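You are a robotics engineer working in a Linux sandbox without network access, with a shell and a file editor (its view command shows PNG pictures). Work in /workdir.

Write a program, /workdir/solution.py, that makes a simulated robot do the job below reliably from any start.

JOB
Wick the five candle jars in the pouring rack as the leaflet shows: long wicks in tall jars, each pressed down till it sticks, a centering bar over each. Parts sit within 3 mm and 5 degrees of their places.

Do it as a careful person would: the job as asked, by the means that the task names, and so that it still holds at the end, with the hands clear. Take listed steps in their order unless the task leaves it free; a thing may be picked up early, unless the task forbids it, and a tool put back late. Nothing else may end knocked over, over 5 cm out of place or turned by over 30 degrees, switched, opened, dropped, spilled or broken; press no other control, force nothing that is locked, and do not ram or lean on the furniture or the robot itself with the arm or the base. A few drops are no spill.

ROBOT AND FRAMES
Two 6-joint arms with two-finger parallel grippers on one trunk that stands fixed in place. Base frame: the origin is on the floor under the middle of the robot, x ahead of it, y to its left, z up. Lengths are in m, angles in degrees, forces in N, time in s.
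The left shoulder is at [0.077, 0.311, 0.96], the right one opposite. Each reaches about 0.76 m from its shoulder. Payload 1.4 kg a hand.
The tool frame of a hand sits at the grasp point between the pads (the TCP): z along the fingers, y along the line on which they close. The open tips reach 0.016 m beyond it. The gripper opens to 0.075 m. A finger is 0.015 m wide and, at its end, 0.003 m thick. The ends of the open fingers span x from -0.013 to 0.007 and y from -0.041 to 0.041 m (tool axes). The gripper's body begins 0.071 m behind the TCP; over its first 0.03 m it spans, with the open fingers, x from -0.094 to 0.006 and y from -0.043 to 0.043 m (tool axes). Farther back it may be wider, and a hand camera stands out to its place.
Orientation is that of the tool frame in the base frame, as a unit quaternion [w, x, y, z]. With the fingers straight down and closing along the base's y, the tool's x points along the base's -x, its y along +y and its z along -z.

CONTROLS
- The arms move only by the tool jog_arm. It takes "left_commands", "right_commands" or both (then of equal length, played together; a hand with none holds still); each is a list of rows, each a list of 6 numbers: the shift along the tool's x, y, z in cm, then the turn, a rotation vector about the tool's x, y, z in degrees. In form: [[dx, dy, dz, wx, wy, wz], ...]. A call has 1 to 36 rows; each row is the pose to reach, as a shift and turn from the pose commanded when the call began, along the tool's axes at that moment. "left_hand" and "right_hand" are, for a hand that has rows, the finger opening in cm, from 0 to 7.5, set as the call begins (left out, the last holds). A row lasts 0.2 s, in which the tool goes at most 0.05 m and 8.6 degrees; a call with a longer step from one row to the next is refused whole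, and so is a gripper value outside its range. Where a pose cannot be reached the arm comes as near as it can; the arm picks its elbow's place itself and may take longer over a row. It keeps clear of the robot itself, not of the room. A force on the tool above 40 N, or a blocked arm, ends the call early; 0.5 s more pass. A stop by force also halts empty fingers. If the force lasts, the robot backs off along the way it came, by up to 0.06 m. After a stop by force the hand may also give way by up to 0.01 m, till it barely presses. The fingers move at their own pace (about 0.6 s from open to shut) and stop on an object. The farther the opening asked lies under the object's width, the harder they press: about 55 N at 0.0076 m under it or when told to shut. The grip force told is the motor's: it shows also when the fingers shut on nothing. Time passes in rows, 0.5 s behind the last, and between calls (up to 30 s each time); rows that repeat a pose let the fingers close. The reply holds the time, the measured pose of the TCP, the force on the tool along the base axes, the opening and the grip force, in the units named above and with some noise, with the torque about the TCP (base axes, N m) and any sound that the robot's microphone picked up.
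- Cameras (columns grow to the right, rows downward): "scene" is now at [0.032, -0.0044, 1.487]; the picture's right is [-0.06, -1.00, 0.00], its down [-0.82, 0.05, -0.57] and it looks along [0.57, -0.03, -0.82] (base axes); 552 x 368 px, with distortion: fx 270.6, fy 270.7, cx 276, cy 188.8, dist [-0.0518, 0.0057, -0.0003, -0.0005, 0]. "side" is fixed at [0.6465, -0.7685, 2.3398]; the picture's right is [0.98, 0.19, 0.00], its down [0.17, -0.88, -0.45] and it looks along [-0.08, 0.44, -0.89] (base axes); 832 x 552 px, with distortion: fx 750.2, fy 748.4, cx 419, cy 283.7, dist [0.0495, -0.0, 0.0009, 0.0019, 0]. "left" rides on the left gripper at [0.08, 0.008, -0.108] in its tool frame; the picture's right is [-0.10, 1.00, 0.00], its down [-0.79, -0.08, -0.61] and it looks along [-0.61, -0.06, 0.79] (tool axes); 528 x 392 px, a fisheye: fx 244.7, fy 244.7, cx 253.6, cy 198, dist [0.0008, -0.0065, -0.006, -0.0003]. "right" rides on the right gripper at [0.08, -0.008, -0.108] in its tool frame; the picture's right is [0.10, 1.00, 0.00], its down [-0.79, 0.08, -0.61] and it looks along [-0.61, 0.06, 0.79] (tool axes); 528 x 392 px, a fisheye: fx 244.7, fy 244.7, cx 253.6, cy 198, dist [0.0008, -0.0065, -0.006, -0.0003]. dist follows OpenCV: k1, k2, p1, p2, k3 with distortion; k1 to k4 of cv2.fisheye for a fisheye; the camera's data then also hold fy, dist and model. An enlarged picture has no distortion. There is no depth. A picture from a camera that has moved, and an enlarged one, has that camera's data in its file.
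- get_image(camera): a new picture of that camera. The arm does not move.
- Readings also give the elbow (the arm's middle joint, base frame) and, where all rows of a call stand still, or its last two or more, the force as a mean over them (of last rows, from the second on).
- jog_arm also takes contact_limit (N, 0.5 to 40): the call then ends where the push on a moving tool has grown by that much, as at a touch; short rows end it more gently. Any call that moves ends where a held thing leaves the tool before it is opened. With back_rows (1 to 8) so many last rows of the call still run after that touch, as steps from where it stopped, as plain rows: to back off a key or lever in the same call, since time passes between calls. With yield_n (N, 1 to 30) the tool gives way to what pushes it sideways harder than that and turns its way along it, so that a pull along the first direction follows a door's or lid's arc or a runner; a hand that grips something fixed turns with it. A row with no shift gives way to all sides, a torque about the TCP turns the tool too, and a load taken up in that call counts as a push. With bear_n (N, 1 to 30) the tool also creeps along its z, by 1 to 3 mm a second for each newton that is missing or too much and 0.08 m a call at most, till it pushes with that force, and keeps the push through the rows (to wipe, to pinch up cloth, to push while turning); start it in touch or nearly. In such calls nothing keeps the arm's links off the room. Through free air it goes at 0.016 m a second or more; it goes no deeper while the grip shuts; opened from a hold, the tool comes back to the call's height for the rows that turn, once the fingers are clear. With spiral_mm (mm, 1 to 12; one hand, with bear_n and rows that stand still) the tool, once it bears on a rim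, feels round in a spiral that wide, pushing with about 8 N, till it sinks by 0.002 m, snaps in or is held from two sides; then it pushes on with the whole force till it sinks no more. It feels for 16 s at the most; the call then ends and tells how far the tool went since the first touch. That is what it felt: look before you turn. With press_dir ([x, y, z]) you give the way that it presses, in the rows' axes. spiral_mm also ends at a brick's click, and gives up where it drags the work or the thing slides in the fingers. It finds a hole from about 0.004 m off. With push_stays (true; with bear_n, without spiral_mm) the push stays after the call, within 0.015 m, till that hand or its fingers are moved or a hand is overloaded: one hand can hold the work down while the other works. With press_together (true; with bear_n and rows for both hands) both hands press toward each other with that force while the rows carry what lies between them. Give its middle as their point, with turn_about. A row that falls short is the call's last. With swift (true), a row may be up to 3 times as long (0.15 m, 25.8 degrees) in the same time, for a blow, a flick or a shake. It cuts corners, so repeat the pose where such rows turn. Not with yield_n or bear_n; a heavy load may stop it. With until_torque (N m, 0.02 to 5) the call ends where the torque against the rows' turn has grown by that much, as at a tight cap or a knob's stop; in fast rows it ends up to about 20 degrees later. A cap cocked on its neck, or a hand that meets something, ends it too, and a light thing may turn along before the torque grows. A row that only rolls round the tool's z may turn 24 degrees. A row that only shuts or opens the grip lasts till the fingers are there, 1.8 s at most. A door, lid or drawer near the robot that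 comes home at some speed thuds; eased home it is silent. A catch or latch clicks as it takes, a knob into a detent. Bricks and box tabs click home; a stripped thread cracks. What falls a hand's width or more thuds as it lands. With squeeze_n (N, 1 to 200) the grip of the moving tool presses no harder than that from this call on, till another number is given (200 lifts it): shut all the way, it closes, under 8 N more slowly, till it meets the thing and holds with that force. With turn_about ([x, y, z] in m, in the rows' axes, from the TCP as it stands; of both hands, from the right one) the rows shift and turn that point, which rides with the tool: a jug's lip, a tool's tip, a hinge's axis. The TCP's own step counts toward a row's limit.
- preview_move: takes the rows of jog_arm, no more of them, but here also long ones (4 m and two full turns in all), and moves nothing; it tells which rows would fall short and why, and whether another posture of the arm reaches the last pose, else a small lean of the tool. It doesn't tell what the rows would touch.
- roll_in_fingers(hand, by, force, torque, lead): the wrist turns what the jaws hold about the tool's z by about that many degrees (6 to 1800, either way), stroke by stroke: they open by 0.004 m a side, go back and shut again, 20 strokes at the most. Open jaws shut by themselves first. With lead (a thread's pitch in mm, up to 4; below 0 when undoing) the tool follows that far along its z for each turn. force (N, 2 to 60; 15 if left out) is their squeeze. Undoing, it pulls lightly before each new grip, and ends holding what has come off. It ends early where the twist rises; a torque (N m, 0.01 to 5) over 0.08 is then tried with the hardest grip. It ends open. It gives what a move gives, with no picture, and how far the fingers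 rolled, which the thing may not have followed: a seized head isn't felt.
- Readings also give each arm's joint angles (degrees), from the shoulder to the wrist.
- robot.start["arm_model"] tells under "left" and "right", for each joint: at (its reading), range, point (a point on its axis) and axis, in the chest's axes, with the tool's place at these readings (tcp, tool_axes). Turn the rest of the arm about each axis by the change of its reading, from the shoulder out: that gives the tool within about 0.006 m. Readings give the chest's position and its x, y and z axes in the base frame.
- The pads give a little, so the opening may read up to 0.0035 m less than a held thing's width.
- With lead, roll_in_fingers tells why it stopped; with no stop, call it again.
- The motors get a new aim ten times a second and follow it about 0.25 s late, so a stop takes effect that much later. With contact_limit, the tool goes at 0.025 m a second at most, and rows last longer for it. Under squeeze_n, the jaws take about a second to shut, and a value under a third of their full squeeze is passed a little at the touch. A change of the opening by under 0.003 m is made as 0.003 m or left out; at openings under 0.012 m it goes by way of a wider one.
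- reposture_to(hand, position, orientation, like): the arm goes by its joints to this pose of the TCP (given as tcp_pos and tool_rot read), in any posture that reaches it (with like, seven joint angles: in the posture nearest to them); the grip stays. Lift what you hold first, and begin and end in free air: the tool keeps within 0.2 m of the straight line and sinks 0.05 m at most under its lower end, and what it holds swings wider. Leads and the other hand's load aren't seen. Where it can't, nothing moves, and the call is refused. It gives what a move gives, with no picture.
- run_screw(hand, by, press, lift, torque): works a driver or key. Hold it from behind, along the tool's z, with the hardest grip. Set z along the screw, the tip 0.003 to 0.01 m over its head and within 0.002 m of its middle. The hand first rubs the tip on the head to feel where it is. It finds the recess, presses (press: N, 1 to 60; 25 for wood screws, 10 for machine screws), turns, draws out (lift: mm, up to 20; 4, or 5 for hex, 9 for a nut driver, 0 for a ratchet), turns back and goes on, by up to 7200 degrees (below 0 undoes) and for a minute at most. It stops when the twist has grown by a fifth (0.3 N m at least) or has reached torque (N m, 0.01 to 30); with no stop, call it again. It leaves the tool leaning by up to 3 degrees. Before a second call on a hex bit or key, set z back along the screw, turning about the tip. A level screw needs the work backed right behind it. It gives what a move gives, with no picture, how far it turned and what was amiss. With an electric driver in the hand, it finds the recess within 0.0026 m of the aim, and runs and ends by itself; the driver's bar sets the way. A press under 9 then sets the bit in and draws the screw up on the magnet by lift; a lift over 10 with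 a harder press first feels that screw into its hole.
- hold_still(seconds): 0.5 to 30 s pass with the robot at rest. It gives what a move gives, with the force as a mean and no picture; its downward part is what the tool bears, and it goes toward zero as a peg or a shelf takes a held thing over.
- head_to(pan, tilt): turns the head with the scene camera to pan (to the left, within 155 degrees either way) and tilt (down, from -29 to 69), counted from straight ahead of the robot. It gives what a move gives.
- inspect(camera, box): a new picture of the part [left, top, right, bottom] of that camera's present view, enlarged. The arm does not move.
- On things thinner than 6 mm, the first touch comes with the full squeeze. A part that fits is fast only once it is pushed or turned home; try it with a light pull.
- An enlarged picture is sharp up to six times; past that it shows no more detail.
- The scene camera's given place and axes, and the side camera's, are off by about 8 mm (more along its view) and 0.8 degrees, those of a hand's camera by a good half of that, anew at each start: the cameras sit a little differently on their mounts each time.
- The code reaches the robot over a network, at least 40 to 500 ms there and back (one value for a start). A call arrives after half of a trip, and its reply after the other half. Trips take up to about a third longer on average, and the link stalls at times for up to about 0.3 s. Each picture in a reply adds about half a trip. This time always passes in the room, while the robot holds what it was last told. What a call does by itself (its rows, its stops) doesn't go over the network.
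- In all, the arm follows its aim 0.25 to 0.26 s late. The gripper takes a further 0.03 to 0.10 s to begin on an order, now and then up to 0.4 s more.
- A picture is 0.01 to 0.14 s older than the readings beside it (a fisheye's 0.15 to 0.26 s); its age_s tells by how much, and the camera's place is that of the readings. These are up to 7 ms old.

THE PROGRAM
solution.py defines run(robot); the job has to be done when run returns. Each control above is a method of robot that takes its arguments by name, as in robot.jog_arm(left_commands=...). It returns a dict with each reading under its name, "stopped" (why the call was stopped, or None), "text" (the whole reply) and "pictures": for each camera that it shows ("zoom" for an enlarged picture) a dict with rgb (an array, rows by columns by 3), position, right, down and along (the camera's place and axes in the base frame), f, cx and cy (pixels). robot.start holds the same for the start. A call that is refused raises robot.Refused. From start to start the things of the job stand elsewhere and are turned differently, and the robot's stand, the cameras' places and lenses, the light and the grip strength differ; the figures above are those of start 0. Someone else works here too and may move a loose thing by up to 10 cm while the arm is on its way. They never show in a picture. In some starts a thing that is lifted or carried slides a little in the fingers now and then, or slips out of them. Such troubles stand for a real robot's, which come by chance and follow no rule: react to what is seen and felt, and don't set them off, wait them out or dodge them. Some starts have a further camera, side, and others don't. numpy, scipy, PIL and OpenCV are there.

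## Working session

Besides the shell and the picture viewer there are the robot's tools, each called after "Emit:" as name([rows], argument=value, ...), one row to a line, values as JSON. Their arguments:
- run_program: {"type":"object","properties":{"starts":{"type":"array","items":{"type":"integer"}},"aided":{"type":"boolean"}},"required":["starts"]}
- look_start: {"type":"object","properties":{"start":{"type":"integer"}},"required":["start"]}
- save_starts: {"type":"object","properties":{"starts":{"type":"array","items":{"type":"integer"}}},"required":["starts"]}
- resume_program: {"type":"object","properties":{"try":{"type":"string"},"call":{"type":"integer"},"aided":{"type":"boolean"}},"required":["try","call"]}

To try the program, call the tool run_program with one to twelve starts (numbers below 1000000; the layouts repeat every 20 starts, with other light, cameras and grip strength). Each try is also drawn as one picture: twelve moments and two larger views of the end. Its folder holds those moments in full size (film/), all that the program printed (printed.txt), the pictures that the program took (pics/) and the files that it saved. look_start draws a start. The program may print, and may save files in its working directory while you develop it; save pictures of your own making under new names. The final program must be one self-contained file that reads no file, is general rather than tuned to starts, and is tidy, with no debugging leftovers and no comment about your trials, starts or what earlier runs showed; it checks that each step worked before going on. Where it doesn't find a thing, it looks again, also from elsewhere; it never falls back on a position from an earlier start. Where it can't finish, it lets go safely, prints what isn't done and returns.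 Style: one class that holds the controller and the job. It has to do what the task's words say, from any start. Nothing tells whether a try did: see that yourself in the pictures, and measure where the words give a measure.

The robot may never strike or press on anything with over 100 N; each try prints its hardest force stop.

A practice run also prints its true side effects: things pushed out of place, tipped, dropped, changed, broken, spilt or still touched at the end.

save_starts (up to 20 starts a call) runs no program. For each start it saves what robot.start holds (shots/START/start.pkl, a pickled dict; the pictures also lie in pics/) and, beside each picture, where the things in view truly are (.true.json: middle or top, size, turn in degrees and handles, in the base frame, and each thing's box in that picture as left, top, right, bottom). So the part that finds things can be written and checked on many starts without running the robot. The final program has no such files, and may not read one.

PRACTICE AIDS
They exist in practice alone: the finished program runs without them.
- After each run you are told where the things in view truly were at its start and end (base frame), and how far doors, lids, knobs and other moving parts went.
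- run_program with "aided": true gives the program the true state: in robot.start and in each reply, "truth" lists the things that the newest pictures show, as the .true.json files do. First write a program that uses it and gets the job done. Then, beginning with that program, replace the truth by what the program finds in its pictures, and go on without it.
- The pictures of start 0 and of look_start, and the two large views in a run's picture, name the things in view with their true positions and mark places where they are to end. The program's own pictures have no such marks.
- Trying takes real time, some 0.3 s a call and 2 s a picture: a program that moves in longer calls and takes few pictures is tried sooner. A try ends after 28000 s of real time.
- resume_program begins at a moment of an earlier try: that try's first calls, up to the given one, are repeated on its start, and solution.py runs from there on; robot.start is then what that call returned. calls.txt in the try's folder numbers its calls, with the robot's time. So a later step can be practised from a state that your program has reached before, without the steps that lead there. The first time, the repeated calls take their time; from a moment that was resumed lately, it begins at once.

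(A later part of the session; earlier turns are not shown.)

Emit:
run_program(starts=[400,411,432,453,474,495,517,538,561,587,608,629])

```text
start 400: the program ran to its end; ended at 1392 s after 886 calls; force stops 0; side effects: none; picture: runs/019_start400/film.png
truly, at the start (base frame, m): pouring rack middle [0.555, -0.067, 0.76], turned -112.0 degrees; short candle jar middle [0.535, 0.378, 0.763], turned -145.0 degrees; centering bar middle [0.591, -0.361, 0.757], turned 127.0 degrees; tall candle jar middle [0.681, 0.294, 0.779], turned -68.0 degrees; centering bar middle [0.361, -0.279, 0.756], turned 24.0 degrees; short candle jar middle [0.456, 0.196, 0.774], turned -131.0 degrees; centering bar middle [0.472, -0.382, 0.757], turned 162.0 degrees; tall candle jar middle [0.305, 0.158, 0.779], turned 50.0 degrees; centering bar middle [0.352, -0.355, 0.756], turned 142.0 degrees; short candle jar middle [0.568, 0.291, 0.774], turned -165.0 degrees; centering bar middle [0.339, 0.077, 0.756], turned -110.0 degrees; short wick middle [0.405, 0.12, 0.787], turned -90.0 degrees; long wick middle [0.405, -0.045, 0.796], turned -90.0 degrees; short wick middle [0.405, 0.065, 0.787], turned -90.0 degrees; long wick middle [0.405, -0.1, 0.796], turned -90.0 degrees; short wick middle [0.405, 0.01, 0.787], turned -90.0 degrees
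truly, at the end (base frame, m): pouring rack middle [0.556, -0.068, 0.76], turned -112.0 degrees; short candle jar middle [0.613, 0.077, 0.783], turned 127.0 degrees; centering bar middle [0.556, -0.067, 0.808], turned 159.0 degrees; tall candle jar middle [0.584, 0.005, 0.792], turned -151.0 degrees; centering bar middle [0.528, -0.14, 0.826], turned -22.0 degrees; short candle jar middle [0.499, -0.213, 0.782], turned 154.0 degrees; centering bar middle [0.499, -0.212, 0.808], turned -21.0 degrees; tall candle jar middle [0.527, -0.14, 0.791], turned -107.0 degrees; centering bar middle [0.584, 0.005, 0.826], turned 159.0 degrees; short candle jar middle [0.555, -0.068, 0.782], turned -147.0 degrees; centering bar middle [0.614, 0.076, 0.808], turned -22.0 degrees; short wick middle [0.613, 0.077, 0.801], turned -7.0 degrees; long wick middle [0.527, -0.14, 0.809], turned 79.0 degrees; short wick middle [0.555, -0.068, 0.801], turned -174.0 degrees; long wick middle [0.584, 0.005, 0.81], turned -138.0 degrees; short wick middle [0.499, -0.213, 0.8], turned -146.0 degrees
the short jar is in place at ring 1
the short jar is in place at ring 3
the short jar is in place at ring 5
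the tall jar is in place at ring 2
the tall jar is in place at ring 4
the short wick is in place at ring 1
the short wick is in place at ring 3
the short wick is in place at ring 5
the tall wick is in place at ring 2
the tall wick is in place at ring 4
the bar is in place at ring 1
the bar is in place at ring 3
the bar is in place at ring 5
the bar is in place at ring 2
the bar is in place at ring 4
All five jars are wicked and have their bars.

start 411: the program ran to its end; ended at 1772 s after 945 calls; force stops 0; side effects: none; picture: runs/019_start411/film.png
truly, at the start (base frame, m): pouring rack middle [0.491, 0.02, 0.761], turned -99.0 degrees; short candle jar middle [0.518, 0.383, 0.775], turned 70.0 degrees; centering bar middle [0.533, -0.237, 0.757], turned -43.0 degrees; tall candle jar middle [0.356, 0.317, 0.783], turned -90.0 degrees; centering bar middle [0.435, -0.27, 0.757], turned -90.0 degrees; short candle jar middle [0.49, 0.265, 0.775], turned -90.0 degrees; centering bar middle [0.374, -0.28, 0.757], turned -135.0 degrees; tall candle jar middle [0.247, 0.176, 0.783], turned -141.0 degrees; centering bar middle [0.274, -0.282, 0.756], turned -147.0 degrees; short candle jar middle [0.294, 0.381, 0.774], turned -90.0 degrees; centering bar middle [0.354, -0.199, 0.757], turned -81.0 degrees; short wick middle [0.305, 0.17, 0.787], turned -90.0 degrees; long wick middle [0.305, 0.005, 0.796], turned -90.0 degrees; short wick middle [0.305, 0.115, 0.787], turned -90.0 degrees; long wick middle [0.305, -0.05, 0.796], turned -90.0 degrees; short wick middle [0.305, 0.06, 0.787], turned -90.0 degrees
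truly, at the end (base frame, m): pouring rack middle [0.491, 0.02, 0.761], turned -99.0 degrees; short candle jar middle [0.515, 0.173, 0.783], turned -168.0 degrees; centering bar middle [0.502, 0.097, 0.826], turned 171.0 degrees; tall candle jar middle [0.478, -0.057, 0.792], turned -126.0 degrees; centering bar middle [0.465, -0.134, 0.808], turned -9.0 degrees; short candle jar middle [0.491, 0.019, 0.783], turned 30.0 degrees; centering bar middle [0.49, 0.019, 0.808], turned -8.0 degrees; tall candle jar middle [0.502, 0.097, 0.792], turned 111.0 degrees; centering bar middle [0.477, -0.058, 0.826], turned -9.0 degrees; short candle jar middle [0.466, -0.134, 0.782], turned -83.0 degrees; centering bar middle [0.515, 0.174, 0.808], turned -9.0 degrees; short wick middle [0.491, 0.019, 0.801], turned 91.0 degrees; long wick middle [0.478, -0.057, 0.81], turned 110.0 degrees; short wick middle [0.515, 0.173, 0.801], turned -65.0 degrees; long wick middle [0.502, 0.097, 0.81], turned 122.0 degrees; short wick middle [0.466, -0.134, 0.801], turned -136.0 degrees
the short jar is in place at ring 1
the short jar is in place at ring 3
the short jar is in place at ring 5
the tall jar is in place at ring 2
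the tall jar is in place at ring 4
the short wick is in place at ring 1
the short wick is in place at ring 3
the short wick is in place at ring 5
the tall wick is in place at ring 2
the tall wick is in place at ring 4
the bar is in place at ring 1
the bar is in place at ring 3
the bar is in place at ring 5
the bar is in place at ring 2
the bar is in place at ring 4
All five jars are wicked and have their bars.

start 432: the program ran to its end; ended at 1965 s after 1104 calls; force stops 0; side effects: none; picture: runs/019_start432/film.png
truly, at the start (base frame, m): pouring rack middle [0.507, -0.017, 0.761], turned 92.0 degrees; short candle jar middle [0.418, 0.426, 0.768], turned 107.0 degrees; centering bar middle [0.47, -0.284, 0.757], turned -100.0 degrees; tall candle jar middle [0.52, 0.441, 0.773], turned -48.0 degrees; centering bar middle [0.382, -0.323, 0.757], turned -109.0 degrees; short candle jar middle [0.21, 0.298, 0.771], turned 18.0 degrees; centering bar middle [0.353, -0.24, 0.757], turned -63.0 degrees; tall candle jar middle [0.323, 0.277, 0.783], turned 101.0 degrees; centering bar middle [0.282, -0.292, 0.756], turned -122.0 degrees; short candle jar middle [0.479, 0.32, 0.775], turned -88.0 degrees; centering bar middle [0.409, 0.111, 0.757], turned -149.0 degrees; short wick middle [0.305, 0.17, 0.787], turned -90.0 degrees; long wick middle [0.305, 0.005, 0.796], turned -90.0 degrees; short wick middle [0.305, 0.115, 0.787], turned -90.0 degrees; long wick middle [0.305, -0.05, 0.796], turned -90.0 degrees; short wick middle [0.305, 0.06, 0.787], turned -90.0 degrees
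truly, at the end (base frame, m): pouring rack middle [0.507, -0.018, 0.761], turned 92.0 degrees; short candle jar middle [0.512, -0.174, 0.783], turned -27.0 degrees; centering bar middle [0.511, -0.173, 0.808], turned -179.0 degrees; tall candle jar middle [0.504, 0.061, 0.792], turned -82.0 degrees; centering bar middle [0.504, 0.06, 0.826], turned 2.0 degrees; short candle jar middle [0.502, 0.139, 0.783], turned 123.0 degrees; centering bar middle [0.509, -0.095, 0.826], turned -178.0 degrees; tall candle jar middle [0.51, -0.096, 0.792], turned 19.0 degrees; centering bar middle [0.507, -0.017, 0.808], turned -179.0 degrees; short candle jar middle [0.507, -0.017, 0.783], turned -123.0 degrees; centering bar middle [0.503, 0.139, 0.808], turned -178.0 degrees; short wick middle [0.502, 0.139, 0.801], turned 132.0 degrees; long wick middle [0.504, 0.061, 0.81], turned -178.0 degrees; short wick middle [0.507, -0.017, 0.801], turned 106.0 degrees; long wick middle [0.51, -0.096, 0.81], turned 37.0 degrees; short wick middle [0.512, -0.174, 0.801], turned -138.0 degrees
the short jar is in place at ring 1
the short jar is in place at ring 3
the left hand doesn't get to its place
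the short jar is in place at ring 5
the tall jar is in place at ring 2
the tall jar is in place at ring 4
the short wick is in place at ring 1
the short wick is in place at ring 3
the short wick is in place at ring 5
the tall wick is in place at ring 2
the tall wick is in place at ring 4
the bar is in place at ring 1
the bar doesn't go into its place
the bar is in place at ring 3
the bar is in place at ring 5
the bar is in place at ring 2
the bar is in place at ring 4
All five jars are wicked and have their bars.

start 453: the program ran to its end; ended at 1488 s after 894 calls; force stops 0; side effects: none; picture: runs/019_start453/film.png
truly, at the start (base frame, m): pouring rack middle [0.445, 0.02, 0.76], turned -90.0 degrees; short candle jar middle [0.395, 0.391, 0.774], turned 93.0 degrees; centering bar middle [0.483, -0.255, 0.757], turned -99.0 degrees; tall candle jar middle [0.283, 0.449, 0.772], turned -91.0 degrees; centering bar middle [0.381, -0.322, 0.757], turned 20.0 degrees; short candle jar middle [0.415, 0.284, 0.774], turned -25.0 degrees; centering bar middle [0.373, -0.223, 0.757], turned 146.0 degrees; tall candle jar middle [0.239, 0.136, 0.783], turned 87.0 degrees; centering bar middle [0.292, -0.331, 0.756], turned 23.0 degrees; short candle jar middle [0.503, 0.426, 0.769], turned 88.0 degrees; centering bar middle [0.22, -0.27, 0.753], turned -66.0 degrees; short wick middle [0.305, 0.17, 0.787], turned -90.0 degrees; long wick middle [0.305, 0.005, 0.796], turned -90.0 degrees; short wick middle [0.305, 0.115, 0.787], turned -90.0 degrees; long wick middle [0.305, -0.05, 0.796], turned -90.0 degrees; short wick middle [0.305, 0.06, 0.787], turned -90.0 degrees
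truly, at the end (base frame, m): pouring rack middle [0.445, 0.02, 0.76], turned -90.0 degrees; short candle jar middle [0.444, 0.175, 0.782], turned -113.0 degrees; centering bar middle [0.444, 0.021, 0.808], turned 0.0 degrees; tall candle jar middle [0.444, -0.058, 0.791], turned -71.0 degrees; centering bar middle [0.443, -0.059, 0.826], turned 180.0 degrees; short candle jar middle [0.444, 0.02, 0.782], turned 81.0 degrees; centering bar middle [0.446, -0.136, 0.808], turned 180.0 degrees; tall candle jar middle [0.444, 0.098, 0.791], turned -19.0 degrees; centering bar middle [0.443, 0.175, 0.808], turned -180.0 degrees; short candle jar middle [0.445, -0.137, 0.782], turned -45.0 degrees; centering bar middle [0.445, 0.098, 0.826], turned 180.0 degrees; short wick middle [0.444, 0.175, 0.8], turned 71.0 degrees; long wick middle [0.444, -0.058, 0.809], turned 154.0 degrees; short wick middle [0.444, 0.02, 0.8], turned -70.0 degrees; long wick middle [0.444, 0.098, 0.809], turned -64.0 degrees; short wick middle [0.445, -0.137, 0.8], turned -175.0 degrees
the short jar is in place at ring 1
the short jar is in place at ring 3
the short jar is in place at ring 5
the tall jar is in place at ring 2
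the tall jar is in place at ring 4
the short wick is in place at ring 1
the short wick is in place at ring 3
the short wick is in place at ring 5
the tall wick is in place at ring 2
the tall wick is in place at ring 4
the bar is in place at ring 1
the bar is in place at ring 3
the bar is in place at ring 5
the bar is in place at ring 2
the bar is in place at ring 4
All five jars are wicked and have their bars.

start 474: the program ran to its end; ended at 1832 s after 912 calls; force stops 0; side effects: none; picture: runs/019_start474/film.png
truly, at the start (base frame, m): pouring rack middle [0.513, 0.001, 0.76], turned 73.0 degrees; short candle jar middle [0.394, 0.449, 0.763], turned 92.0 degrees; centering bar middle [0.559, -0.244, 0.757], turned -88.0 degrees; tall candle jar middle [0.489, 0.452, 0.772], turned 41.0 degrees; centering bar middle [0.441, -0.301, 0.757], turned -170.0 degrees; short candle jar middle [0.292, 0.118, 0.774], turned -157.0 degrees; centering bar middle [0.299, -0.334, 0.756], turned -15.0 degrees; tall candle jar middle [0.554, 0.29, 0.784], turned 156.0 degrees; centering bar middle [0.581, -0.313, 0.757], turned -150.0 degrees; short candle jar middle [0.417, 0.372, 0.774], turned -103.0 degrees; centering bar middle [0.279, -0.253, 0.753], turned -148.0 degrees; short wick middle [0.355, 0.17, 0.787], turned -90.0 degrees; long wick middle [0.355, 0.005, 0.796], turned -90.0 degrees; short wick middle [0.355, 0.115, 0.787], turned -90.0 degrees; long wick middle [0.355, -0.05, 0.796], turned -90.0 degrees; short wick middle [0.355, 0.06, 0.787], turned -90.0 degrees
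truly, at the end (base frame, m): pouring rack middle [0.513, 0.001, 0.76], turned 73.0 degrees; short candle jar middle [0.514, 0.001, 0.782], turned 162.0 degrees; centering bar middle [0.514, 0.002, 0.808], turned -17.0 degrees; tall candle jar middle [0.49, -0.073, 0.791], turned 0.0 degrees; centering bar middle [0.468, -0.148, 0.808], turned 163.0 degrees; short candle jar middle [0.468, -0.149, 0.782], turned 155.0 degrees; centering bar middle [0.489, -0.073, 0.826], turned -17.0 degrees; tall candle jar middle [0.536, 0.076, 0.792], turned 114.0 degrees; centering bar middle [0.535, 0.076, 0.826], turned 163.0 degrees; short candle jar middle [0.558, 0.15, 0.783], turned -3.0 degrees; centering bar middle [0.559, 0.149, 0.808], turned 163.0 degrees; short wick middle [0.558, 0.15, 0.801], turned -157.0 degrees; long wick middle [0.535, 0.076, 0.81], turned 8.0 degrees; short wick middle [0.514, 0.001, 0.801], turned -167.0 degrees; long wick middle [0.49, -0.073, 0.809], turned -133.0 degrees; short wick middle [0.468, -0.149, 0.8], turned -112.0 degrees
the short jar is in place at ring 1
the short jar is in place at ring 3
the short jar is in place at ring 5
the tall jar is in place at ring 2
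the tall jar is in place at ring 4
the short wick is in place at ring 1
the short wick is in place at ring 3
the short wick is in place at ring 5
the tall wick is in place at ring 2
the tall wick is in place at ring 4
the bar is in place at ring 1
the bar is in place at ring 3
the bar is in place at ring 5
the bar is in place at ring 2
the bar is in place at ring 4
All five jars are wicked and have their bars.

start 495: the program ran to its end; ended at 1807 s after 898 calls; force stops 0; side effects: none; picture: runs/019_start495/film.png
truly, at the start (base frame, m): pouring rack middle [0.445, -0.08, 0.76], turned -90.0 degrees; short candle jar middle [0.302, 0.229, 0.774], turned 90.0 degrees; centering bar middle [0.328, -0.432, 0.756], turned 3.0 degrees; tall candle jar middle [0.399, 0.354, 0.772], turned 21.0 degrees; centering bar middle [0.283, -0.333, 0.756], turned -122.0 degrees; short candle jar middle [0.529, 0.028, 0.775], turned -20.0 degrees; centering bar middle [0.406, -0.405, 0.757], turned -123.0 degrees; tall candle jar middle [0.362, 0.163, 0.783], turned 79.0 degrees; centering bar middle [0.53, -0.426, 0.757], turned -124.0 degrees; short candle jar middle [0.283, 0.354, 0.763], turned -161.0 degrees; centering bar middle [0.24, -0.138, 0.756], turned -77.0 degrees; short wick middle [0.305, 0.07, 0.787], turned -90.0 degrees; long wick middle [0.305, -0.095, 0.796], turned -90.0 degrees; short wick middle [0.305, 0.015, 0.787], turned -90.0 degrees; long wick middle [0.305, -0.15, 0.796], turned -90.0 degrees; short wick middle [0.305, -0.04, 0.787], turned -90.0 degrees
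truly, at the end (base frame, m): pouring rack middle [0.445, -0.08, 0.76], turned -90.0 degrees; short candle jar middle [0.445, 0.076, 0.782], turned -85.0 degrees; centering bar middle [0.446, -0.081, 0.808], turned 180.0 degrees; tall candle jar middle [0.445, -0.002, 0.791], turned -173.0 degrees; centering bar middle [0.444, -0.235, 0.808], turned -180.0 degrees; short candle jar middle [0.445, -0.236, 0.782], turned -13.0 degrees; centering bar middle [0.445, 0.076, 0.808], turned 0.0 degrees; tall candle jar middle [0.445, -0.159, 0.791], turned 69.0 degrees; centering bar middle [0.446, -0.002, 0.826], turned -180.0 degrees; short candle jar middle [0.445, -0.081, 0.782], turned -93.0 degrees; centering bar middle [0.444, -0.159, 0.826], turned 180.0 degrees; short wick middle [0.445, -0.236, 0.8], turned 34.0 degrees; long wick middle [0.445, -0.002, 0.809], turned -74.0 degrees; short wick middle [0.445, -0.081, 0.8], turned -134.0 degrees; long wick middle [0.445, -0.159, 0.809], turned -50.0 degrees; short wick middle [0.444, 0.076, 0.8], turned 124.0 degrees
the short jar is in place at ring 1
the short jar is in place at ring 3
the short jar is in place at ring 5
the tall jar is in place at ring 2
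the tall jar is in place at ring 4
the short wick is in place at ring 1
the short wick is in place at ring 3
the short wick is in place at ring 5
the tall wick is in place at ring 2
the tall wick is in place at ring 4
the bar is in place at ring 1
the bar is in place at ring 3
the bar is in place at ring 5
the bar is in place at ring 2
the bar is in place at ring 4
All five jars are wicked and have their bars.

start 517: the program ran to its end; ended at 1398 s after 875 calls; force stops 0; side effects: none; picture: runs/019_start517/film.png
truly, at the start (base frame, m): pouring rack middle [0.445, -0.13, 0.76], turned -90.0 degrees; short candle jar middle [0.502, 0.235, 0.775], turned -45.0 degrees; centering bar middle [0.485, -0.378, 0.757], turned 30.0 degrees; tall candle jar middle [0.269, 0.301, 0.772], turned 87.0 degrees; centering bar middle [0.253, -0.365, 0.756], turned -90.0 degrees; short candle jar middle [0.423, 0.121, 0.774], turned 67.0 degrees; centering bar middle [0.504, -0.466, 0.757], turned 102.0 degrees; tall candle jar middle [0.238, -0.197, 0.783], turned -124.0 degrees; centering bar middle [0.389, -0.387, 0.757], turned 164.0 degrees; short candle jar middle [0.357, 0.29, 0.763], turned -46.0 degrees; centering bar middle [0.276, -0.498, 0.756], turned -28.0 degrees; short wick middle [0.305, 0.02, 0.787], turned -90.0 degrees; long wick middle [0.305, -0.145, 0.796], turned -90.0 degrees; short wick middle [0.305, -0.035, 0.787], turned -90.0 degrees; long wick middle [0.305, -0.2, 0.796], turned -90.0 degrees; short wick middle [0.305, -0.09, 0.787], turned -90.0 degrees
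truly, at the end (base frame, m): pouring rack middle [0.445, -0.131, 0.76], turned -90.0 degrees; short candle jar middle [0.445, 0.026, 0.782], turned -64.0 degrees; centering bar middle [0.444, 0.026, 0.808], turned 180.0 degrees; tall candle jar middle [0.445, -0.053, 0.791], turned 102.0 degrees; centering bar middle [0.444, -0.129, 0.808], turned 0.0 degrees; short candle jar middle [0.445, -0.287, 0.782], turned -108.0 degrees; centering bar middle [0.445, -0.209, 0.826], turned 0.0 degrees; tall candle jar middle [0.446, -0.209, 0.791], turned -111.0 degrees; centering bar middle [0.445, -0.287, 0.808], turned 180.0 degrees; short candle jar middle [0.445, -0.13, 0.782], turned -117.0 degrees; centering bar middle [0.444, -0.054, 0.826], turned 180.0 degrees; short wick middle [0.445, -0.13, 0.8], turned -115.0 degrees; long wick middle [0.444, -0.053, 0.809], turned -90.0 degrees; short wick middle [0.445, -0.287, 0.8], turned -147.0 degrees; long wick middle [0.445, -0.209, 0.809], turned 103.0 degrees; short wick middle [0.445, 0.026, 0.8], turned 151.0 degrees
the short jar is in place at ring 1
the short jar is in place at ring 3
the short jar is in place at ring 5
the tall jar is in place at ring 2
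the tall jar is in place at ring 4
the short wick is in place at ring 1
the short wick is in place at ring 3
the short wick is in place at ring 5
the tall wick is in place at ring 2
the tall wick is in place at ring 4
the bar is in place at ring 1
the bar is in place at ring 3
the bar is in place at ring 5
the bar is in place at ring 2
the bar is in place at ring 4
All five jars are wicked and have their bars.

start 538: the program ran to its end; ended at 1693 s after 986 calls; force stops 0; side effects: none; picture: runs/019_start538/film.png
truly, at the start (base frame, m): pouring rack middle [0.545, -0.08, 0.76], turned -90.0 degrees; short candle jar middle [0.679, 0.265, 0.77], turned -85.0 degrees; centering bar middle [0.351, -0.385, 0.756], turned 127.0 degrees; tall candle jar middle [0.362, 0.285, 0.783], turned -93.0 degrees; centering bar middle [0.557, -0.33, 0.757], turned 103.0 degrees; short candle jar middle [0.328, 0.154, 0.774], turned -126.0 degrees; centering bar middle [0.545, -0.405, 0.757], turned 38.0 degrees; tall candle jar middle [0.431, 0.174, 0.783], turned -90.0 degrees; centering bar middle [0.427, -0.417, 0.756], turned -62.0 degrees; short candle jar middle [0.444, 0.352, 0.763], turned -73.0 degrees; centering bar middle [0.317, -0.306, 0.752], turned -121.0 degrees; short wick middle [0.405, 0.07, 0.787], turned -90.0 degrees; long wick middle [0.405, -0.095, 0.796], turned -90.0 degrees; short wick middle [0.405, 0.015, 0.787], turned -90.0 degrees; long wick middle [0.405, -0.15, 0.796], turned -90.0 degrees; short wick middle [0.405, -0.04, 0.787], turned -90.0 degrees
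truly, at the end (base frame, m): pouring rack middle [0.545, -0.08, 0.76], turned -90.0 degrees; short candle jar middle [0.545, 0.076, 0.782], turned -99.0 degrees; centering bar middle [0.544, -0.001, 0.826], turned 0.0 degrees; tall candle jar middle [0.544, -0.002, 0.791], turned -147.0 degrees; centering bar middle [0.543, -0.159, 0.826], turned 0.0 degrees; short candle jar middle [0.545, -0.236, 0.782], turned 176.0 degrees; centering bar middle [0.546, -0.237, 0.808], turned 0.0 degrees; tall candle jar middle [0.545, -0.159, 0.791], turned 163.0 degrees; centering bar middle [0.545, 0.077, 0.808], turned 180.0 degrees; short candle jar middle [0.544, -0.081, 0.782], turned -30.0 degrees; centering bar middle [0.545, -0.081, 0.808], turned 180.0 degrees; short wick middle [0.545, 0.076, 0.8], turned 11.0 degrees; long wick middle [0.544, -0.159, 0.809], turned -50.0 degrees; short wick middle [0.544, -0.081, 0.8], turned -140.0 degrees; long wick middle [0.544, -0.002, 0.809], turned -41.0 degrees; short wick middle [0.545, -0.236, 0.8], turned -170.0 degrees
the short jar is in place at ring 1
the short jar is not where it was
the short jar is in place at ring 3
the short jar is in place at ring 5
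the tall jar is in place at ring 2
the tall jar is in place at ring 4
the short wick is in place at ring 1
the short wick is in place at ring 3
the short wick is in place at ring 5
the tall wick is in place at ring 2
the tall wick is in place at ring 4
the bar is in place at ring 1
the bar is in place at ring 3
the bar is in place at ring 5
the bar is in place at ring 2
the bar is in place at ring 4
All five jars are wicked and have their bars.

start 561: the program ran to its end; ended at 1662 s after 1024 calls; force stops 0; side effects: none; picture: runs/019_start561/film.png
truly, at the start (base frame, m): pouring rack middle [0.545, -0.08, 0.76], turned -90.0 degrees; short candle jar middle [0.617, 0.286, 0.775], turned -36.0 degrees; centering bar middle [0.622, -0.356, 0.757], turned -56.0 degrees; tall candle jar middle [0.524, 0.351, 0.772], turned 29.0 degrees; centering bar middle [0.513, -0.324, 0.757], turned 37.0 degrees; short candle jar middle [0.484, 0.172, 0.774], turned 36.0 degrees; centering bar middle [0.462, -0.399, 0.757], turned 13.0 degrees; tall candle jar middle [0.364, 0.179, 0.783], turned -84.0 degrees; centering bar middle [0.366, -0.357, 0.756], turned -14.0 degrees; short candle jar middle [0.426, 0.331, 0.763], turned 20.0 degrees; centering bar middle [0.369, -0.207, 0.756], turned 146.0 degrees; short wick middle [0.405, 0.07, 0.787], turned -90.0 degrees; long wick middle [0.405, -0.095, 0.796], turned -90.0 degrees; short wick middle [0.405, 0.015, 0.787], turned -90.0 degrees; long wick middle [0.405, -0.15, 0.796], turned -90.0 degrees; short wick middle [0.405, -0.04, 0.787], turned -90.0 degrees
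truly, at the end (base frame, m): pouring rack middle [0.545, -0.08, 0.76], turned -90.0 degrees; short candle jar middle [0.546, 0.076, 0.782], turned -27.0 degrees; centering bar middle [0.545, -0.002, 0.826], turned 0.0 degrees; tall candle jar middle [0.544, -0.002, 0.791], turned -12.0 degrees; centering bar middle [0.545, -0.158, 0.826], turned 0.0 degrees; short candle jar middle [0.545, -0.237, 0.782], turned 6.0 degrees; centering bar middle [0.544, -0.236, 0.808], turned 0.0 degrees; tall candle jar middle [0.545, -0.158, 0.791], turned 172.0 degrees; centering bar middle [0.546, 0.077, 0.808], turned 0.0 degrees; short candle jar middle [0.545, -0.08, 0.782], turned 47.0 degrees; centering bar middle [0.545, -0.08, 0.808], turned 0.0 degrees; short wick middle [0.546, 0.076, 0.8], turned -2.0 degrees; long wick middle [0.544, -0.002, 0.809], turned -19.0 degrees; short wick middle [0.544, -0.08, 0.8], turned 48.0 degrees; long wick middle [0.545, -0.158, 0.809], turned -120.0 degrees; short wick middle [0.545, -0.237, 0.8], turned 79.0 degrees
the short jar is in place at ring 1
the short jar is in place at ring 3
the short jar is in place at ring 5
the tall jar is in place at ring 2
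the tall jar is in place at ring 4
the short wick is in place at ring 1
the short wick is in place at ring 3
the short wick is in place at ring 5
the tall wick doesn't go into its place
the tall wick is in place at ring 2
the tall wick is in place at ring 4
the bar is in place at ring 1
the bar is in place at ring 3
the bar is in place at ring 5
the bar is in place at ring 2
the bar is not where it was
the bar is in place at ring 4
All five jars are wicked and have their bars.

start 587: the program ran to its end; ended at 1616 s after 895 calls; force stops 0; side effects: none; picture: runs/019_start587/film.png
truly, at the start (base frame, m): pouring rack middle [0.574, -0.112, 0.761], turned 101.0 degrees; short candle jar middle [0.642, 0.281, 0.775], turned 95.0 degrees; centering bar middle [0.538, -0.378, 0.757], turned 11.0 degrees; tall candle jar middle [0.552, 0.32, 0.778], turned -30.0 degrees; centering bar middle [0.347, -0.342, 0.756], turned -176.0 degrees; short candle jar middle [0.517, 0.184, 0.774], turned -157.0 degrees; centering bar middle [0.529, -0.434, 0.757], turned -139.0 degrees; tall candle jar middle [0.421, 0.151, 0.783], turned 176.0 degrees; centering bar middle [0.458, -0.372, 0.757], turned -26.0 degrees; short candle jar middle [0.339, 0.258, 0.774], turned 26.0 degrees; centering bar middle [0.289, 0.054, 0.746], turned 96.0 degrees; short wick middle [0.405, 0.07, 0.787], turned -90.0 degrees; long wick middle [0.405, -0.095, 0.796], turned -90.0 degrees; short wick middle [0.405, 0.015, 0.787], turned -90.0 degrees; long wick middle [0.405, -0.15, 0.796], turned -90.0 degrees; short wick middle [0.405, -0.04, 0.787], turned -90.0 degrees
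truly, at the end (base frame, m): pouring rack middle [0.575, -0.112, 0.76], turned 101.0 degrees; short candle jar middle [0.574, -0.113, 0.782], turned 50.0 degrees; centering bar middle [0.544, 0.042, 0.808], turned 11.0 degrees; tall candle jar middle [0.559, -0.037, 0.791], turned -155.0 degrees; centering bar middle [0.607, -0.265, 0.808], turned -169.0 degrees; short candle jar middle [0.544, 0.041, 0.782], turned -2.0 degrees; centering bar middle [0.591, -0.189, 0.826], turned -169.0 degrees; tall candle jar middle [0.591, -0.189, 0.792], turned 135.0 degrees; centering bar middle [0.574, -0.112, 0.808], turned 12.0 degrees; short candle jar middle [0.606, -0.265, 0.783], turned -46.0 degrees; centering bar middle [0.56, -0.037, 0.826], turned 11.0 degrees; short wick middle [0.574, -0.113, 0.801], turned -98.0 degrees; long wick middle [0.559, -0.037, 0.81], turned -2.0 degrees; short wick middle [0.544, 0.041, 0.8], turned 11.0 degrees; long wick middle [0.591, -0.189, 0.81], turned -8.0 degrees; short wick middle [0.606, -0.265, 0.801], turned 142.0 degrees
the short jar is in place at ring 1
the short jar is in place at ring 3
the short jar is in place at ring 5
the tall jar is in place at ring 2
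the tall jar is in place at ring 4
the short wick is in place at ring 1
the short wick is in place at ring 3
the short wick is in place at ring 5
the tall wick is in place at ring 2
the tall wick is in place at ring 4
the bar is in place at ring 1
the bar is in place at ring 3
the bar is in place at ring 5
the bar is in place at ring 2
the bar is in place at ring 4
All five jars are wicked and have their bars.

start 608: the program ran to its end; ended at 1671 s after 1017 calls; force stops 0; side effects: none; picture: runs/019_start608/film.png
truly, at the start (base frame, m): pouring rack middle [0.595, 0.02, 0.76], turned -90.0 degrees; short candle jar middle [0.392, 0.377, 0.774], turned -54.0 degrees; centering bar middle [0.676, -0.292, 0.757], turned 38.0 degrees; tall candle jar middle [0.479, 0.364, 0.783], turned -166.0 degrees; centering bar middle [0.623, -0.248, 0.757], turned 93.0 degrees; short candle jar middle [0.657, 0.289, 0.775], turned -114.0 degrees; centering bar middle [0.473, -0.306, 0.756], turned 113.0 degrees; tall candle jar middle [0.402, 0.021, 0.783], turned -162.0 degrees; centering bar middle [0.4, -0.262, 0.756], turned -93.0 degrees; short candle jar middle [0.612, 0.425, 0.769], turned -87.0 degrees; centering bar middle [0.409, -0.129, 0.756], turned -73.0 degrees; short wick middle [0.455, 0.17, 0.787], turned -90.0 degrees; long wick middle [0.455, 0.005, 0.796], turned -90.0 degrees; short wick middle [0.455, 0.115, 0.787], turned -90.0 degrees; long wick middle [0.455, -0.05, 0.796], turned -90.0 degrees; short wick middle [0.455, 0.06, 0.787], turned -90.0 degrees
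truly, at the end (base frame, m): pouring rack middle [0.596, 0.019, 0.76], turned -90.0 degrees; short candle jar middle [0.596, 0.019, 0.782], turned -130.0 degrees; centering bar middle [0.595, -0.058, 0.826], turned 0.0 degrees; tall candle jar middle [0.595, 0.097, 0.791], turned -117.0 degrees; centering bar middle [0.596, 0.097, 0.826], turned 180.0 degrees; short candle jar middle [0.596, 0.176, 0.782], turned -162.0 degrees; centering bar middle [0.596, 0.02, 0.808], turned -180.0 degrees; tall candle jar middle [0.595, -0.059, 0.791], turned -108.0 degrees; centering bar middle [0.596, 0.176, 0.808], turned 180.0 degrees; short candle jar middle [0.595, -0.137, 0.782], turned 159.0 degrees; centering bar middle [0.595, -0.136, 0.808], turned 180.0 degrees; short wick middle [0.596, 0.176, 0.8], turned 175.0 degrees; long wick middle [0.595, 0.097, 0.809], turned 3.0 degrees; short wick middle [0.596, 0.019, 0.8], turned -13.0 degrees; long wick middle [0.595, -0.059, 0.809], turned -14.0 degrees; short wick middle [0.595, -0.137, 0.8], turned -70.0 degrees
the short jar is in place at ring 1
the short jar is in place at ring 3
the short jar slipped out of the left hand
the short jar is in place at ring 5
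the tall jar is in place at ring 2
the tall jar is in place at ring 4
the short wick is in place at ring 1
the short wick is in place at ring 3
the short wick is in place at ring 5
the tall wick is in place at ring 2
the tall wick is in place at ring 4
the bar is not where it was
the bar is in place at ring 1
the bar is in place at ring 3
the bar is in place at ring 5
the bar is in place at ring 2
the bar is in place at ring 4
All five jars are wicked and have their bars.

start 629: the program ran to its end; ended at 1630 s after 881 calls; force stops 0; side effects: none; picture: runs/019_start629/film.png
truly, at the start (base frame, m): pouring rack middle [0.445, 0.02, 0.76], turned -90.0 degrees; short candle jar middle [0.46, 0.329, 0.774], turned 87.0 degrees; centering bar middle [0.534, -0.254, 0.757], turned 21.0 degrees; tall candle jar middle [0.379, 0.316, 0.783], turned -7.0 degrees; centering bar middle [0.441, -0.277, 0.757], turned -166.0 degrees; short candle jar middle [0.529, 0.183, 0.775], turned -77.0 degrees; centering bar middle [0.325, -0.264, 0.756], turned -96.0 degrees; tall candle jar middle [0.237, 0.047, 0.783], turned 153.0 degrees; centering bar middle [0.27, -0.291, 0.756], turned -87.0 degrees; short candle jar middle [0.429, 0.423, 0.769], turned 158.0 degrees; centering bar middle [0.282, -0.194, 0.756], turned -19.0 degrees; short wick middle [0.305, 0.17, 0.787], turned -90.0 degrees; long wick middle [0.305, 0.005, 0.796], turned -90.0 degrees; short wick middle [0.305, 0.115, 0.787], turned -90.0 degrees; long wick middle [0.305, -0.05, 0.796], turned -90.0 degrees; short wick middle [0.305, 0.06, 0.787], turned -90.0 degrees
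truly, at the end (base frame, m): pouring rack middle [0.445, 0.02, 0.76], turned -90.0 degrees; short candle jar middle [0.444, 0.02, 0.782], turned -122.0 degrees; centering bar middle [0.444, 0.099, 0.826], turned 0.0 degrees; tall candle jar middle [0.444, -0.059, 0.791], turned -17.0 degrees; centering bar middle [0.443, -0.136, 0.808], turned -180.0 degrees; short candle jar middle [0.444, 0.176, 0.782], turned -78.0 degrees; centering bar middle [0.443, 0.176, 0.808], turned -180.0 degrees; tall candle jar middle [0.444, 0.099, 0.791], turned 165.0 degrees; centering bar middle [0.445, -0.059, 0.826], turned 0.0 degrees; short candle jar middle [0.444, -0.136, 0.782], turned 30.0 degrees; centering bar middle [0.443, 0.02, 0.808], turned 0.0 degrees; short wick middle [0.444, 0.176, 0.8], turned -110.0 degrees; long wick middle [0.444, -0.059, 0.809], turned 102.0 degrees; short wick middle [0.444, 0.02, 0.8], turned 104.0 degrees; long wick middle [0.444, 0.099, 0.809], turned 93.0 degrees; short wick middle [0.444, -0.136, 0.8], turned -125.0 degrees
the short jar is in place at ring 1
the short jar is in place at ring 3
the short jar is not where it was
the short jar is in place at ring 5
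the tall jar is in place at ring 2
the tall jar is in place at ring 4
the short wick is in place at ring 1
the short wick is in place at ring 3
the short wick is in place at ring 5
the tall wick is in place at ring 2
the tall wick is in place at ring 4
the bar is in place at ring 1
the bar is in place at ring 3
the bar is in place at ring 5
the bar is in place at ring 2
the bar is in place at ring 4
All five jars are wicked and have their bars.
```

```bash
cd /workdir; for s in 432 561 608; do echo == $s; grep -nE "^(FAILURE|END|CRASH|  CHANGED|  FIND_IN_HAND|  LOSE|  FORGET)|TEXT" runs/019_start$s/out.txt | grep -v "a snap" | cut -c1-200; done; echo; grep -cE "CHANGED" runs/019*/out.txt; grep -h "TEXT" runs/019*/out.txt | sed 's/[0-9.]\+/N/g' | sort | uniq -c | sort -rn | cut -c1-200 | head
```

```text
== 432
212:  CHANGED tall wick (302.3 57.3 750.3) t0.3 y-84.7 -> short wick (302.3 57.3 750.3) t0.3 y-84.7
319:  FORGET tall wick [1040s t382]
576:FAILURE ('jar', 4) RuntimeError("the left hand doesn't get to its place") align:1233 < pick:1952 < fill:2223 < work:2320
1132:       TEXT heard: snap
1251:       TEXT heard: snap
1363:       TEXT heard: snap
1481:       TEXT heard: snap
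1605:       TEXT heard: snap
2107:FAILURE ('bar', 2) RuntimeError("the bar doesn't go into its place") insert:2185 < fill:2225 < work:2320
2871:END {('jar', 4): 1, ('bar', 2): 1, 'put down': 0} [3870s t1965 calls 1104] {'jog_arm': 2448, 'inspect': 411} cpu 345
== 561
929:       TEXT heard: snap
1041:       TEXT heard: snap
1161:       TEXT heard: snap
1556:FAILURE ('wick', 1) RuntimeError("the tall wick doesn't go into its place") insert:2185 < fill:2225 < work:2320
1720:       TEXT heard: snap
1838:       TEXT heard: snap
2436:  LOSE bar [3155s t1541]
2437:  FORGET bar [3155s t1541]
2438:FAILURE ('bar', 3) RuntimeError('the bar is not where it was') pick:1946 < fill:2223 < work:2320
2700:END {('wick', 1): 1, 'put down': 0, ('bar', 3): 1} [3321s t1662 calls 1024] {'jog_arm': 2058, 'inspect': 357} cpu 309
== 608
605:       TEXT stopped in row 3 (left hand): the held thing left the tool; the commanded pose is now the measured one
606:FAILURE ('jar', 4) RuntimeError('the short jar slipped out of the left hand') check_grip:1241 < follow:1207 < run_legs:1378 < travel:1356 < bring:2027 < insert:2174 < fill:2225 < work:2320
613:  LOSE short jar [1157s t483]
614:  FORGET short jar [1157s t483]
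1228:       TEXT heard: snap
1340:       TEXT heard: snap
1453:       TEXT heard: snap
1568:       TEXT heard: snap
1692:       TEXT heard: snap
1726:  LOSE bar [2379s t1162]
1727:  FORGET bar [2379s t1162]
1728:FAILURE ('bar', 0) RuntimeError('the bar is not where it was') pick:1946 < fill:2223 < work:2320
2684:END {('jar', 4): 1, ('bar', 0): 1} [3271s t1671 calls 1017] {'jog_arm': 1922, 'inspect': 388} cpu 348

runs/019_start400/out.txt:0
runs/019_start411/out.txt:0
runs/019_start432/out.txt:1
runs/019_start453/out.txt:0
runs/019_start474/out.txt:1
runs/019_start495/out.txt:0
runs/019_start517/out.txt:0
runs/019_start538/out.txt:1
runs/019_start561/out.txt:0
runs/019_start587/out.txt:0
runs/019_start608/out.txt:0
runs/019_start629/out.txt:0
     60        TEXT heard: snap
      1        TEXT stopped in row N (left hand): the held thing left the tool; the commanded pose is now the measured one
```

```bash
cd /workdir && sed -n 540,590p runs/019_start432/out.txt | cut -c1-175
```

```text
    view 98 right f1240 grain 0.014 call 213
      reconsider short jar (504.3 -19.5 757.8) t0.0 y91.9 ['113/0.88', '61/0.95']
  SITS short jar 2 True [0.76 0.04]
  SITS short jar 2 True [0.76 0.04]
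  REGISTER short jar 2 [1310s t566]
PRINT the short jar is in place at ring 3
CHECKPOINT 213 call 213
FILL jar 4 [1310s t566]
  PLAN left short jar at (216.5 295.0 750.7) t25.3 y-0.1 cost 2.9 width 50 tool (197.4 295.5 792.1) head42 lean30 side-18  0s
  PICK  [1310s t566]
  TRAVEL left (188.2 305.6 835.0) head42 lean30 side-18 [1310s t566]
    jog left n11  t570 at (195.4 313.5 844.3) lag (7.2 7.8 9.4) (1.3 -1.3 -1.2) F (-1.1 -1.5 1.2) w 0.0634 
    jog left n2  t571 at (195.3 313.3 844.2) lag (7.1 7.6 9.3) (1.3 -1.3 -1.2) F (1.0 -0.1 0.3) w 0.0634 
    view 99 left f1210 grain 0.014 call 216
      reconsider short jar (216.5 295.0 750.7) t25.3 y-0.1 ['115/0.92', '57/0.93']
      short jar: True q0.92/s5/v1.00 d (-0.3 -0.2 0.7) (0.2 0.2 0.1) now (216.3 294.8 751.4) t25.0 y-0.1
    jog left n3  t574 at (196.7 314.2 843.1) lag (4.2 14.0 28.9) (1.0 -1.6 -1.4) F (-0.4 -1.0 1.6) w 0.0634 
      err (4.0 14.0 28.7) (1.1 -1.7 -1.3) push trim (0.0 0.0 0.0)
    jog left n1  t575 at (196.6 314.2 843.1) lag (5.7 19.8 39.3) (1.6 -2.6 -2.2) F (0.6 0.3 0.4) w 0.0634 
      err (3.9 14.0 28.7) (1.1 -1.7 -1.3) push trim (-1.7 -5.8 -10.4)
    jog left n1  t576 at (196.6 314.1 843.1) lag (5.7 19.7 39.3) (1.9 -3.0 -2.5) F (0.1 -0.5 0.6) w 0.0634 
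      err (3.9 13.9 28.7) (1.1 -1.7 -1.3) push trim (-1.6 -5.8 -10.4)
    jog left n1  t577 at (196.6 314.1 843.1) lag (5.7 19.7 39.3) (1.9 -3.0 -2.5) F (0.1 0.2 0.1) w 0.0634 
      err (3.9 13.9 28.7) (1.1 -1.7 -1.3) push trim (-1.6 -5.8 -10.4)
    jog left n1  t578 at (196.6 314.1 843.1) lag (5.7 19.7 39.3) (1.9 -3.0 -2.5) F (0.7 -0.4 1.5) w 0.0634 
      err (3.9 13.9 28.7) (1.1 -1.7 -1.3) push trim (-1.6 -5.8 -10.4)
    jog left n1  t579 at (196.6 314.1 843.1) lag (5.7 19.7 39.3) (1.9 -3.0 -2.5) F (-0.2 -0.3 1.7) w 0.0634 
      err (3.9 13.9 28.7) (1.1 -1.7 -1.3) push trim (-1.6 -5.8 -10.4)
    jog left n1  t580 at (196.6 314.1 843.1) lag (5.7 19.7 39.3) (1.9 -3.0 -2.5) F (0.8 0.4 0.2) w 0.0634 
      err (3.9 13.9 28.7) (1.1 -1.7 -1.3) push trim (-1.6 -5.8 -10.4)
    jog left n1  t581 at (196.5 314.1 843.1) lag (5.6 19.7 39.3) (1.9 -3.0 -2.5) F (0.6 -1.0 0.1) w 0.0634 
      err (3.8 13.9 28.7) (1.1 -1.7 -1.3) push trim (-1.6 -5.8 -10.4)
    jog left n1  t582 at (196.5 314.1 843.1) lag (5.6 19.7 39.3) (1.9 -3.0 -2.5) F (1.0 -0.1 0.8) w 0.0634 
      err (3.8 13.9 28.7) (1.1 -1.7 -1.3) push trim (-1.6 -5.8 -10.4)
    jog left n1  t583 at (196.5 314.1 843.1) lag (5.6 19.7 39.3) (1.9 -3.0 -2.5) F (-0.7 0.3 0.5) w 0.0634 
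      err (3.8 13.9 28.7) (1.1 -1.7 -1.3) push trim (-1.6 -5.8 -10.4)
FAILURE ('jar', 4) RuntimeError("the left hand doesn't get to its place") align:1233 < pick:1952 < fill:2223 < work:2320
PRINT the left hand doesn't get to its place
CHECKPOINT 226 call 226
  BACK_OFF left [1325s t583]
    jog left n7  t584 at (196.5 314.0 843.1) lag (10.5 -4.7 -32.7) (0.9 -1.6 -1.1) F (-0.2 -0.7 0.5) w 0.0634 
      err (8.8 -10.5 -42.9) (-0.0 0.0 -0.0) push trim (-1.6 -5.8 -10.4)
FILL jar 4 [1326s t584]
  PLAN left short jar at (216.3 294.8 751.4) t25.0 y-0.1 cost 4.4 width 50 tool (196.9 294.8 792.8) head-14 lean21 side6  1s
  PICK  [1327s t584]
  TRAVEL left (195.8 289.9 837.5) head-14 lean21 side6 [1327s t584]
    jog left n8  t587 at (246.0 340.2 990.9) lag (1.1 -1.9 -8.2) (-0.0 0.2 0.0) F (-0.4 -0.3 -1.3) w 0.0634 
    jog left n9  t590 at (252.2 276.8 1003.8) lag (0.8 -0.8 -3.6) (-0.0 -0.2 0.4) F (0.6 -0.2 0.1) w 0.0634 
    jog left n9  t592 at (199.0 289.3 836.4) lag (3.3 -0.5 -1.1) (-0.1 -0.9 0.2) F (-0.7 0.7 0.7) w 0.0634 
    view 100 left f1190 grain 0.016 call 231
      reconsider short jar (216.3 294.8 751.4) t25.0 y-0.1 ['113/0.90', '56/0.94']
```

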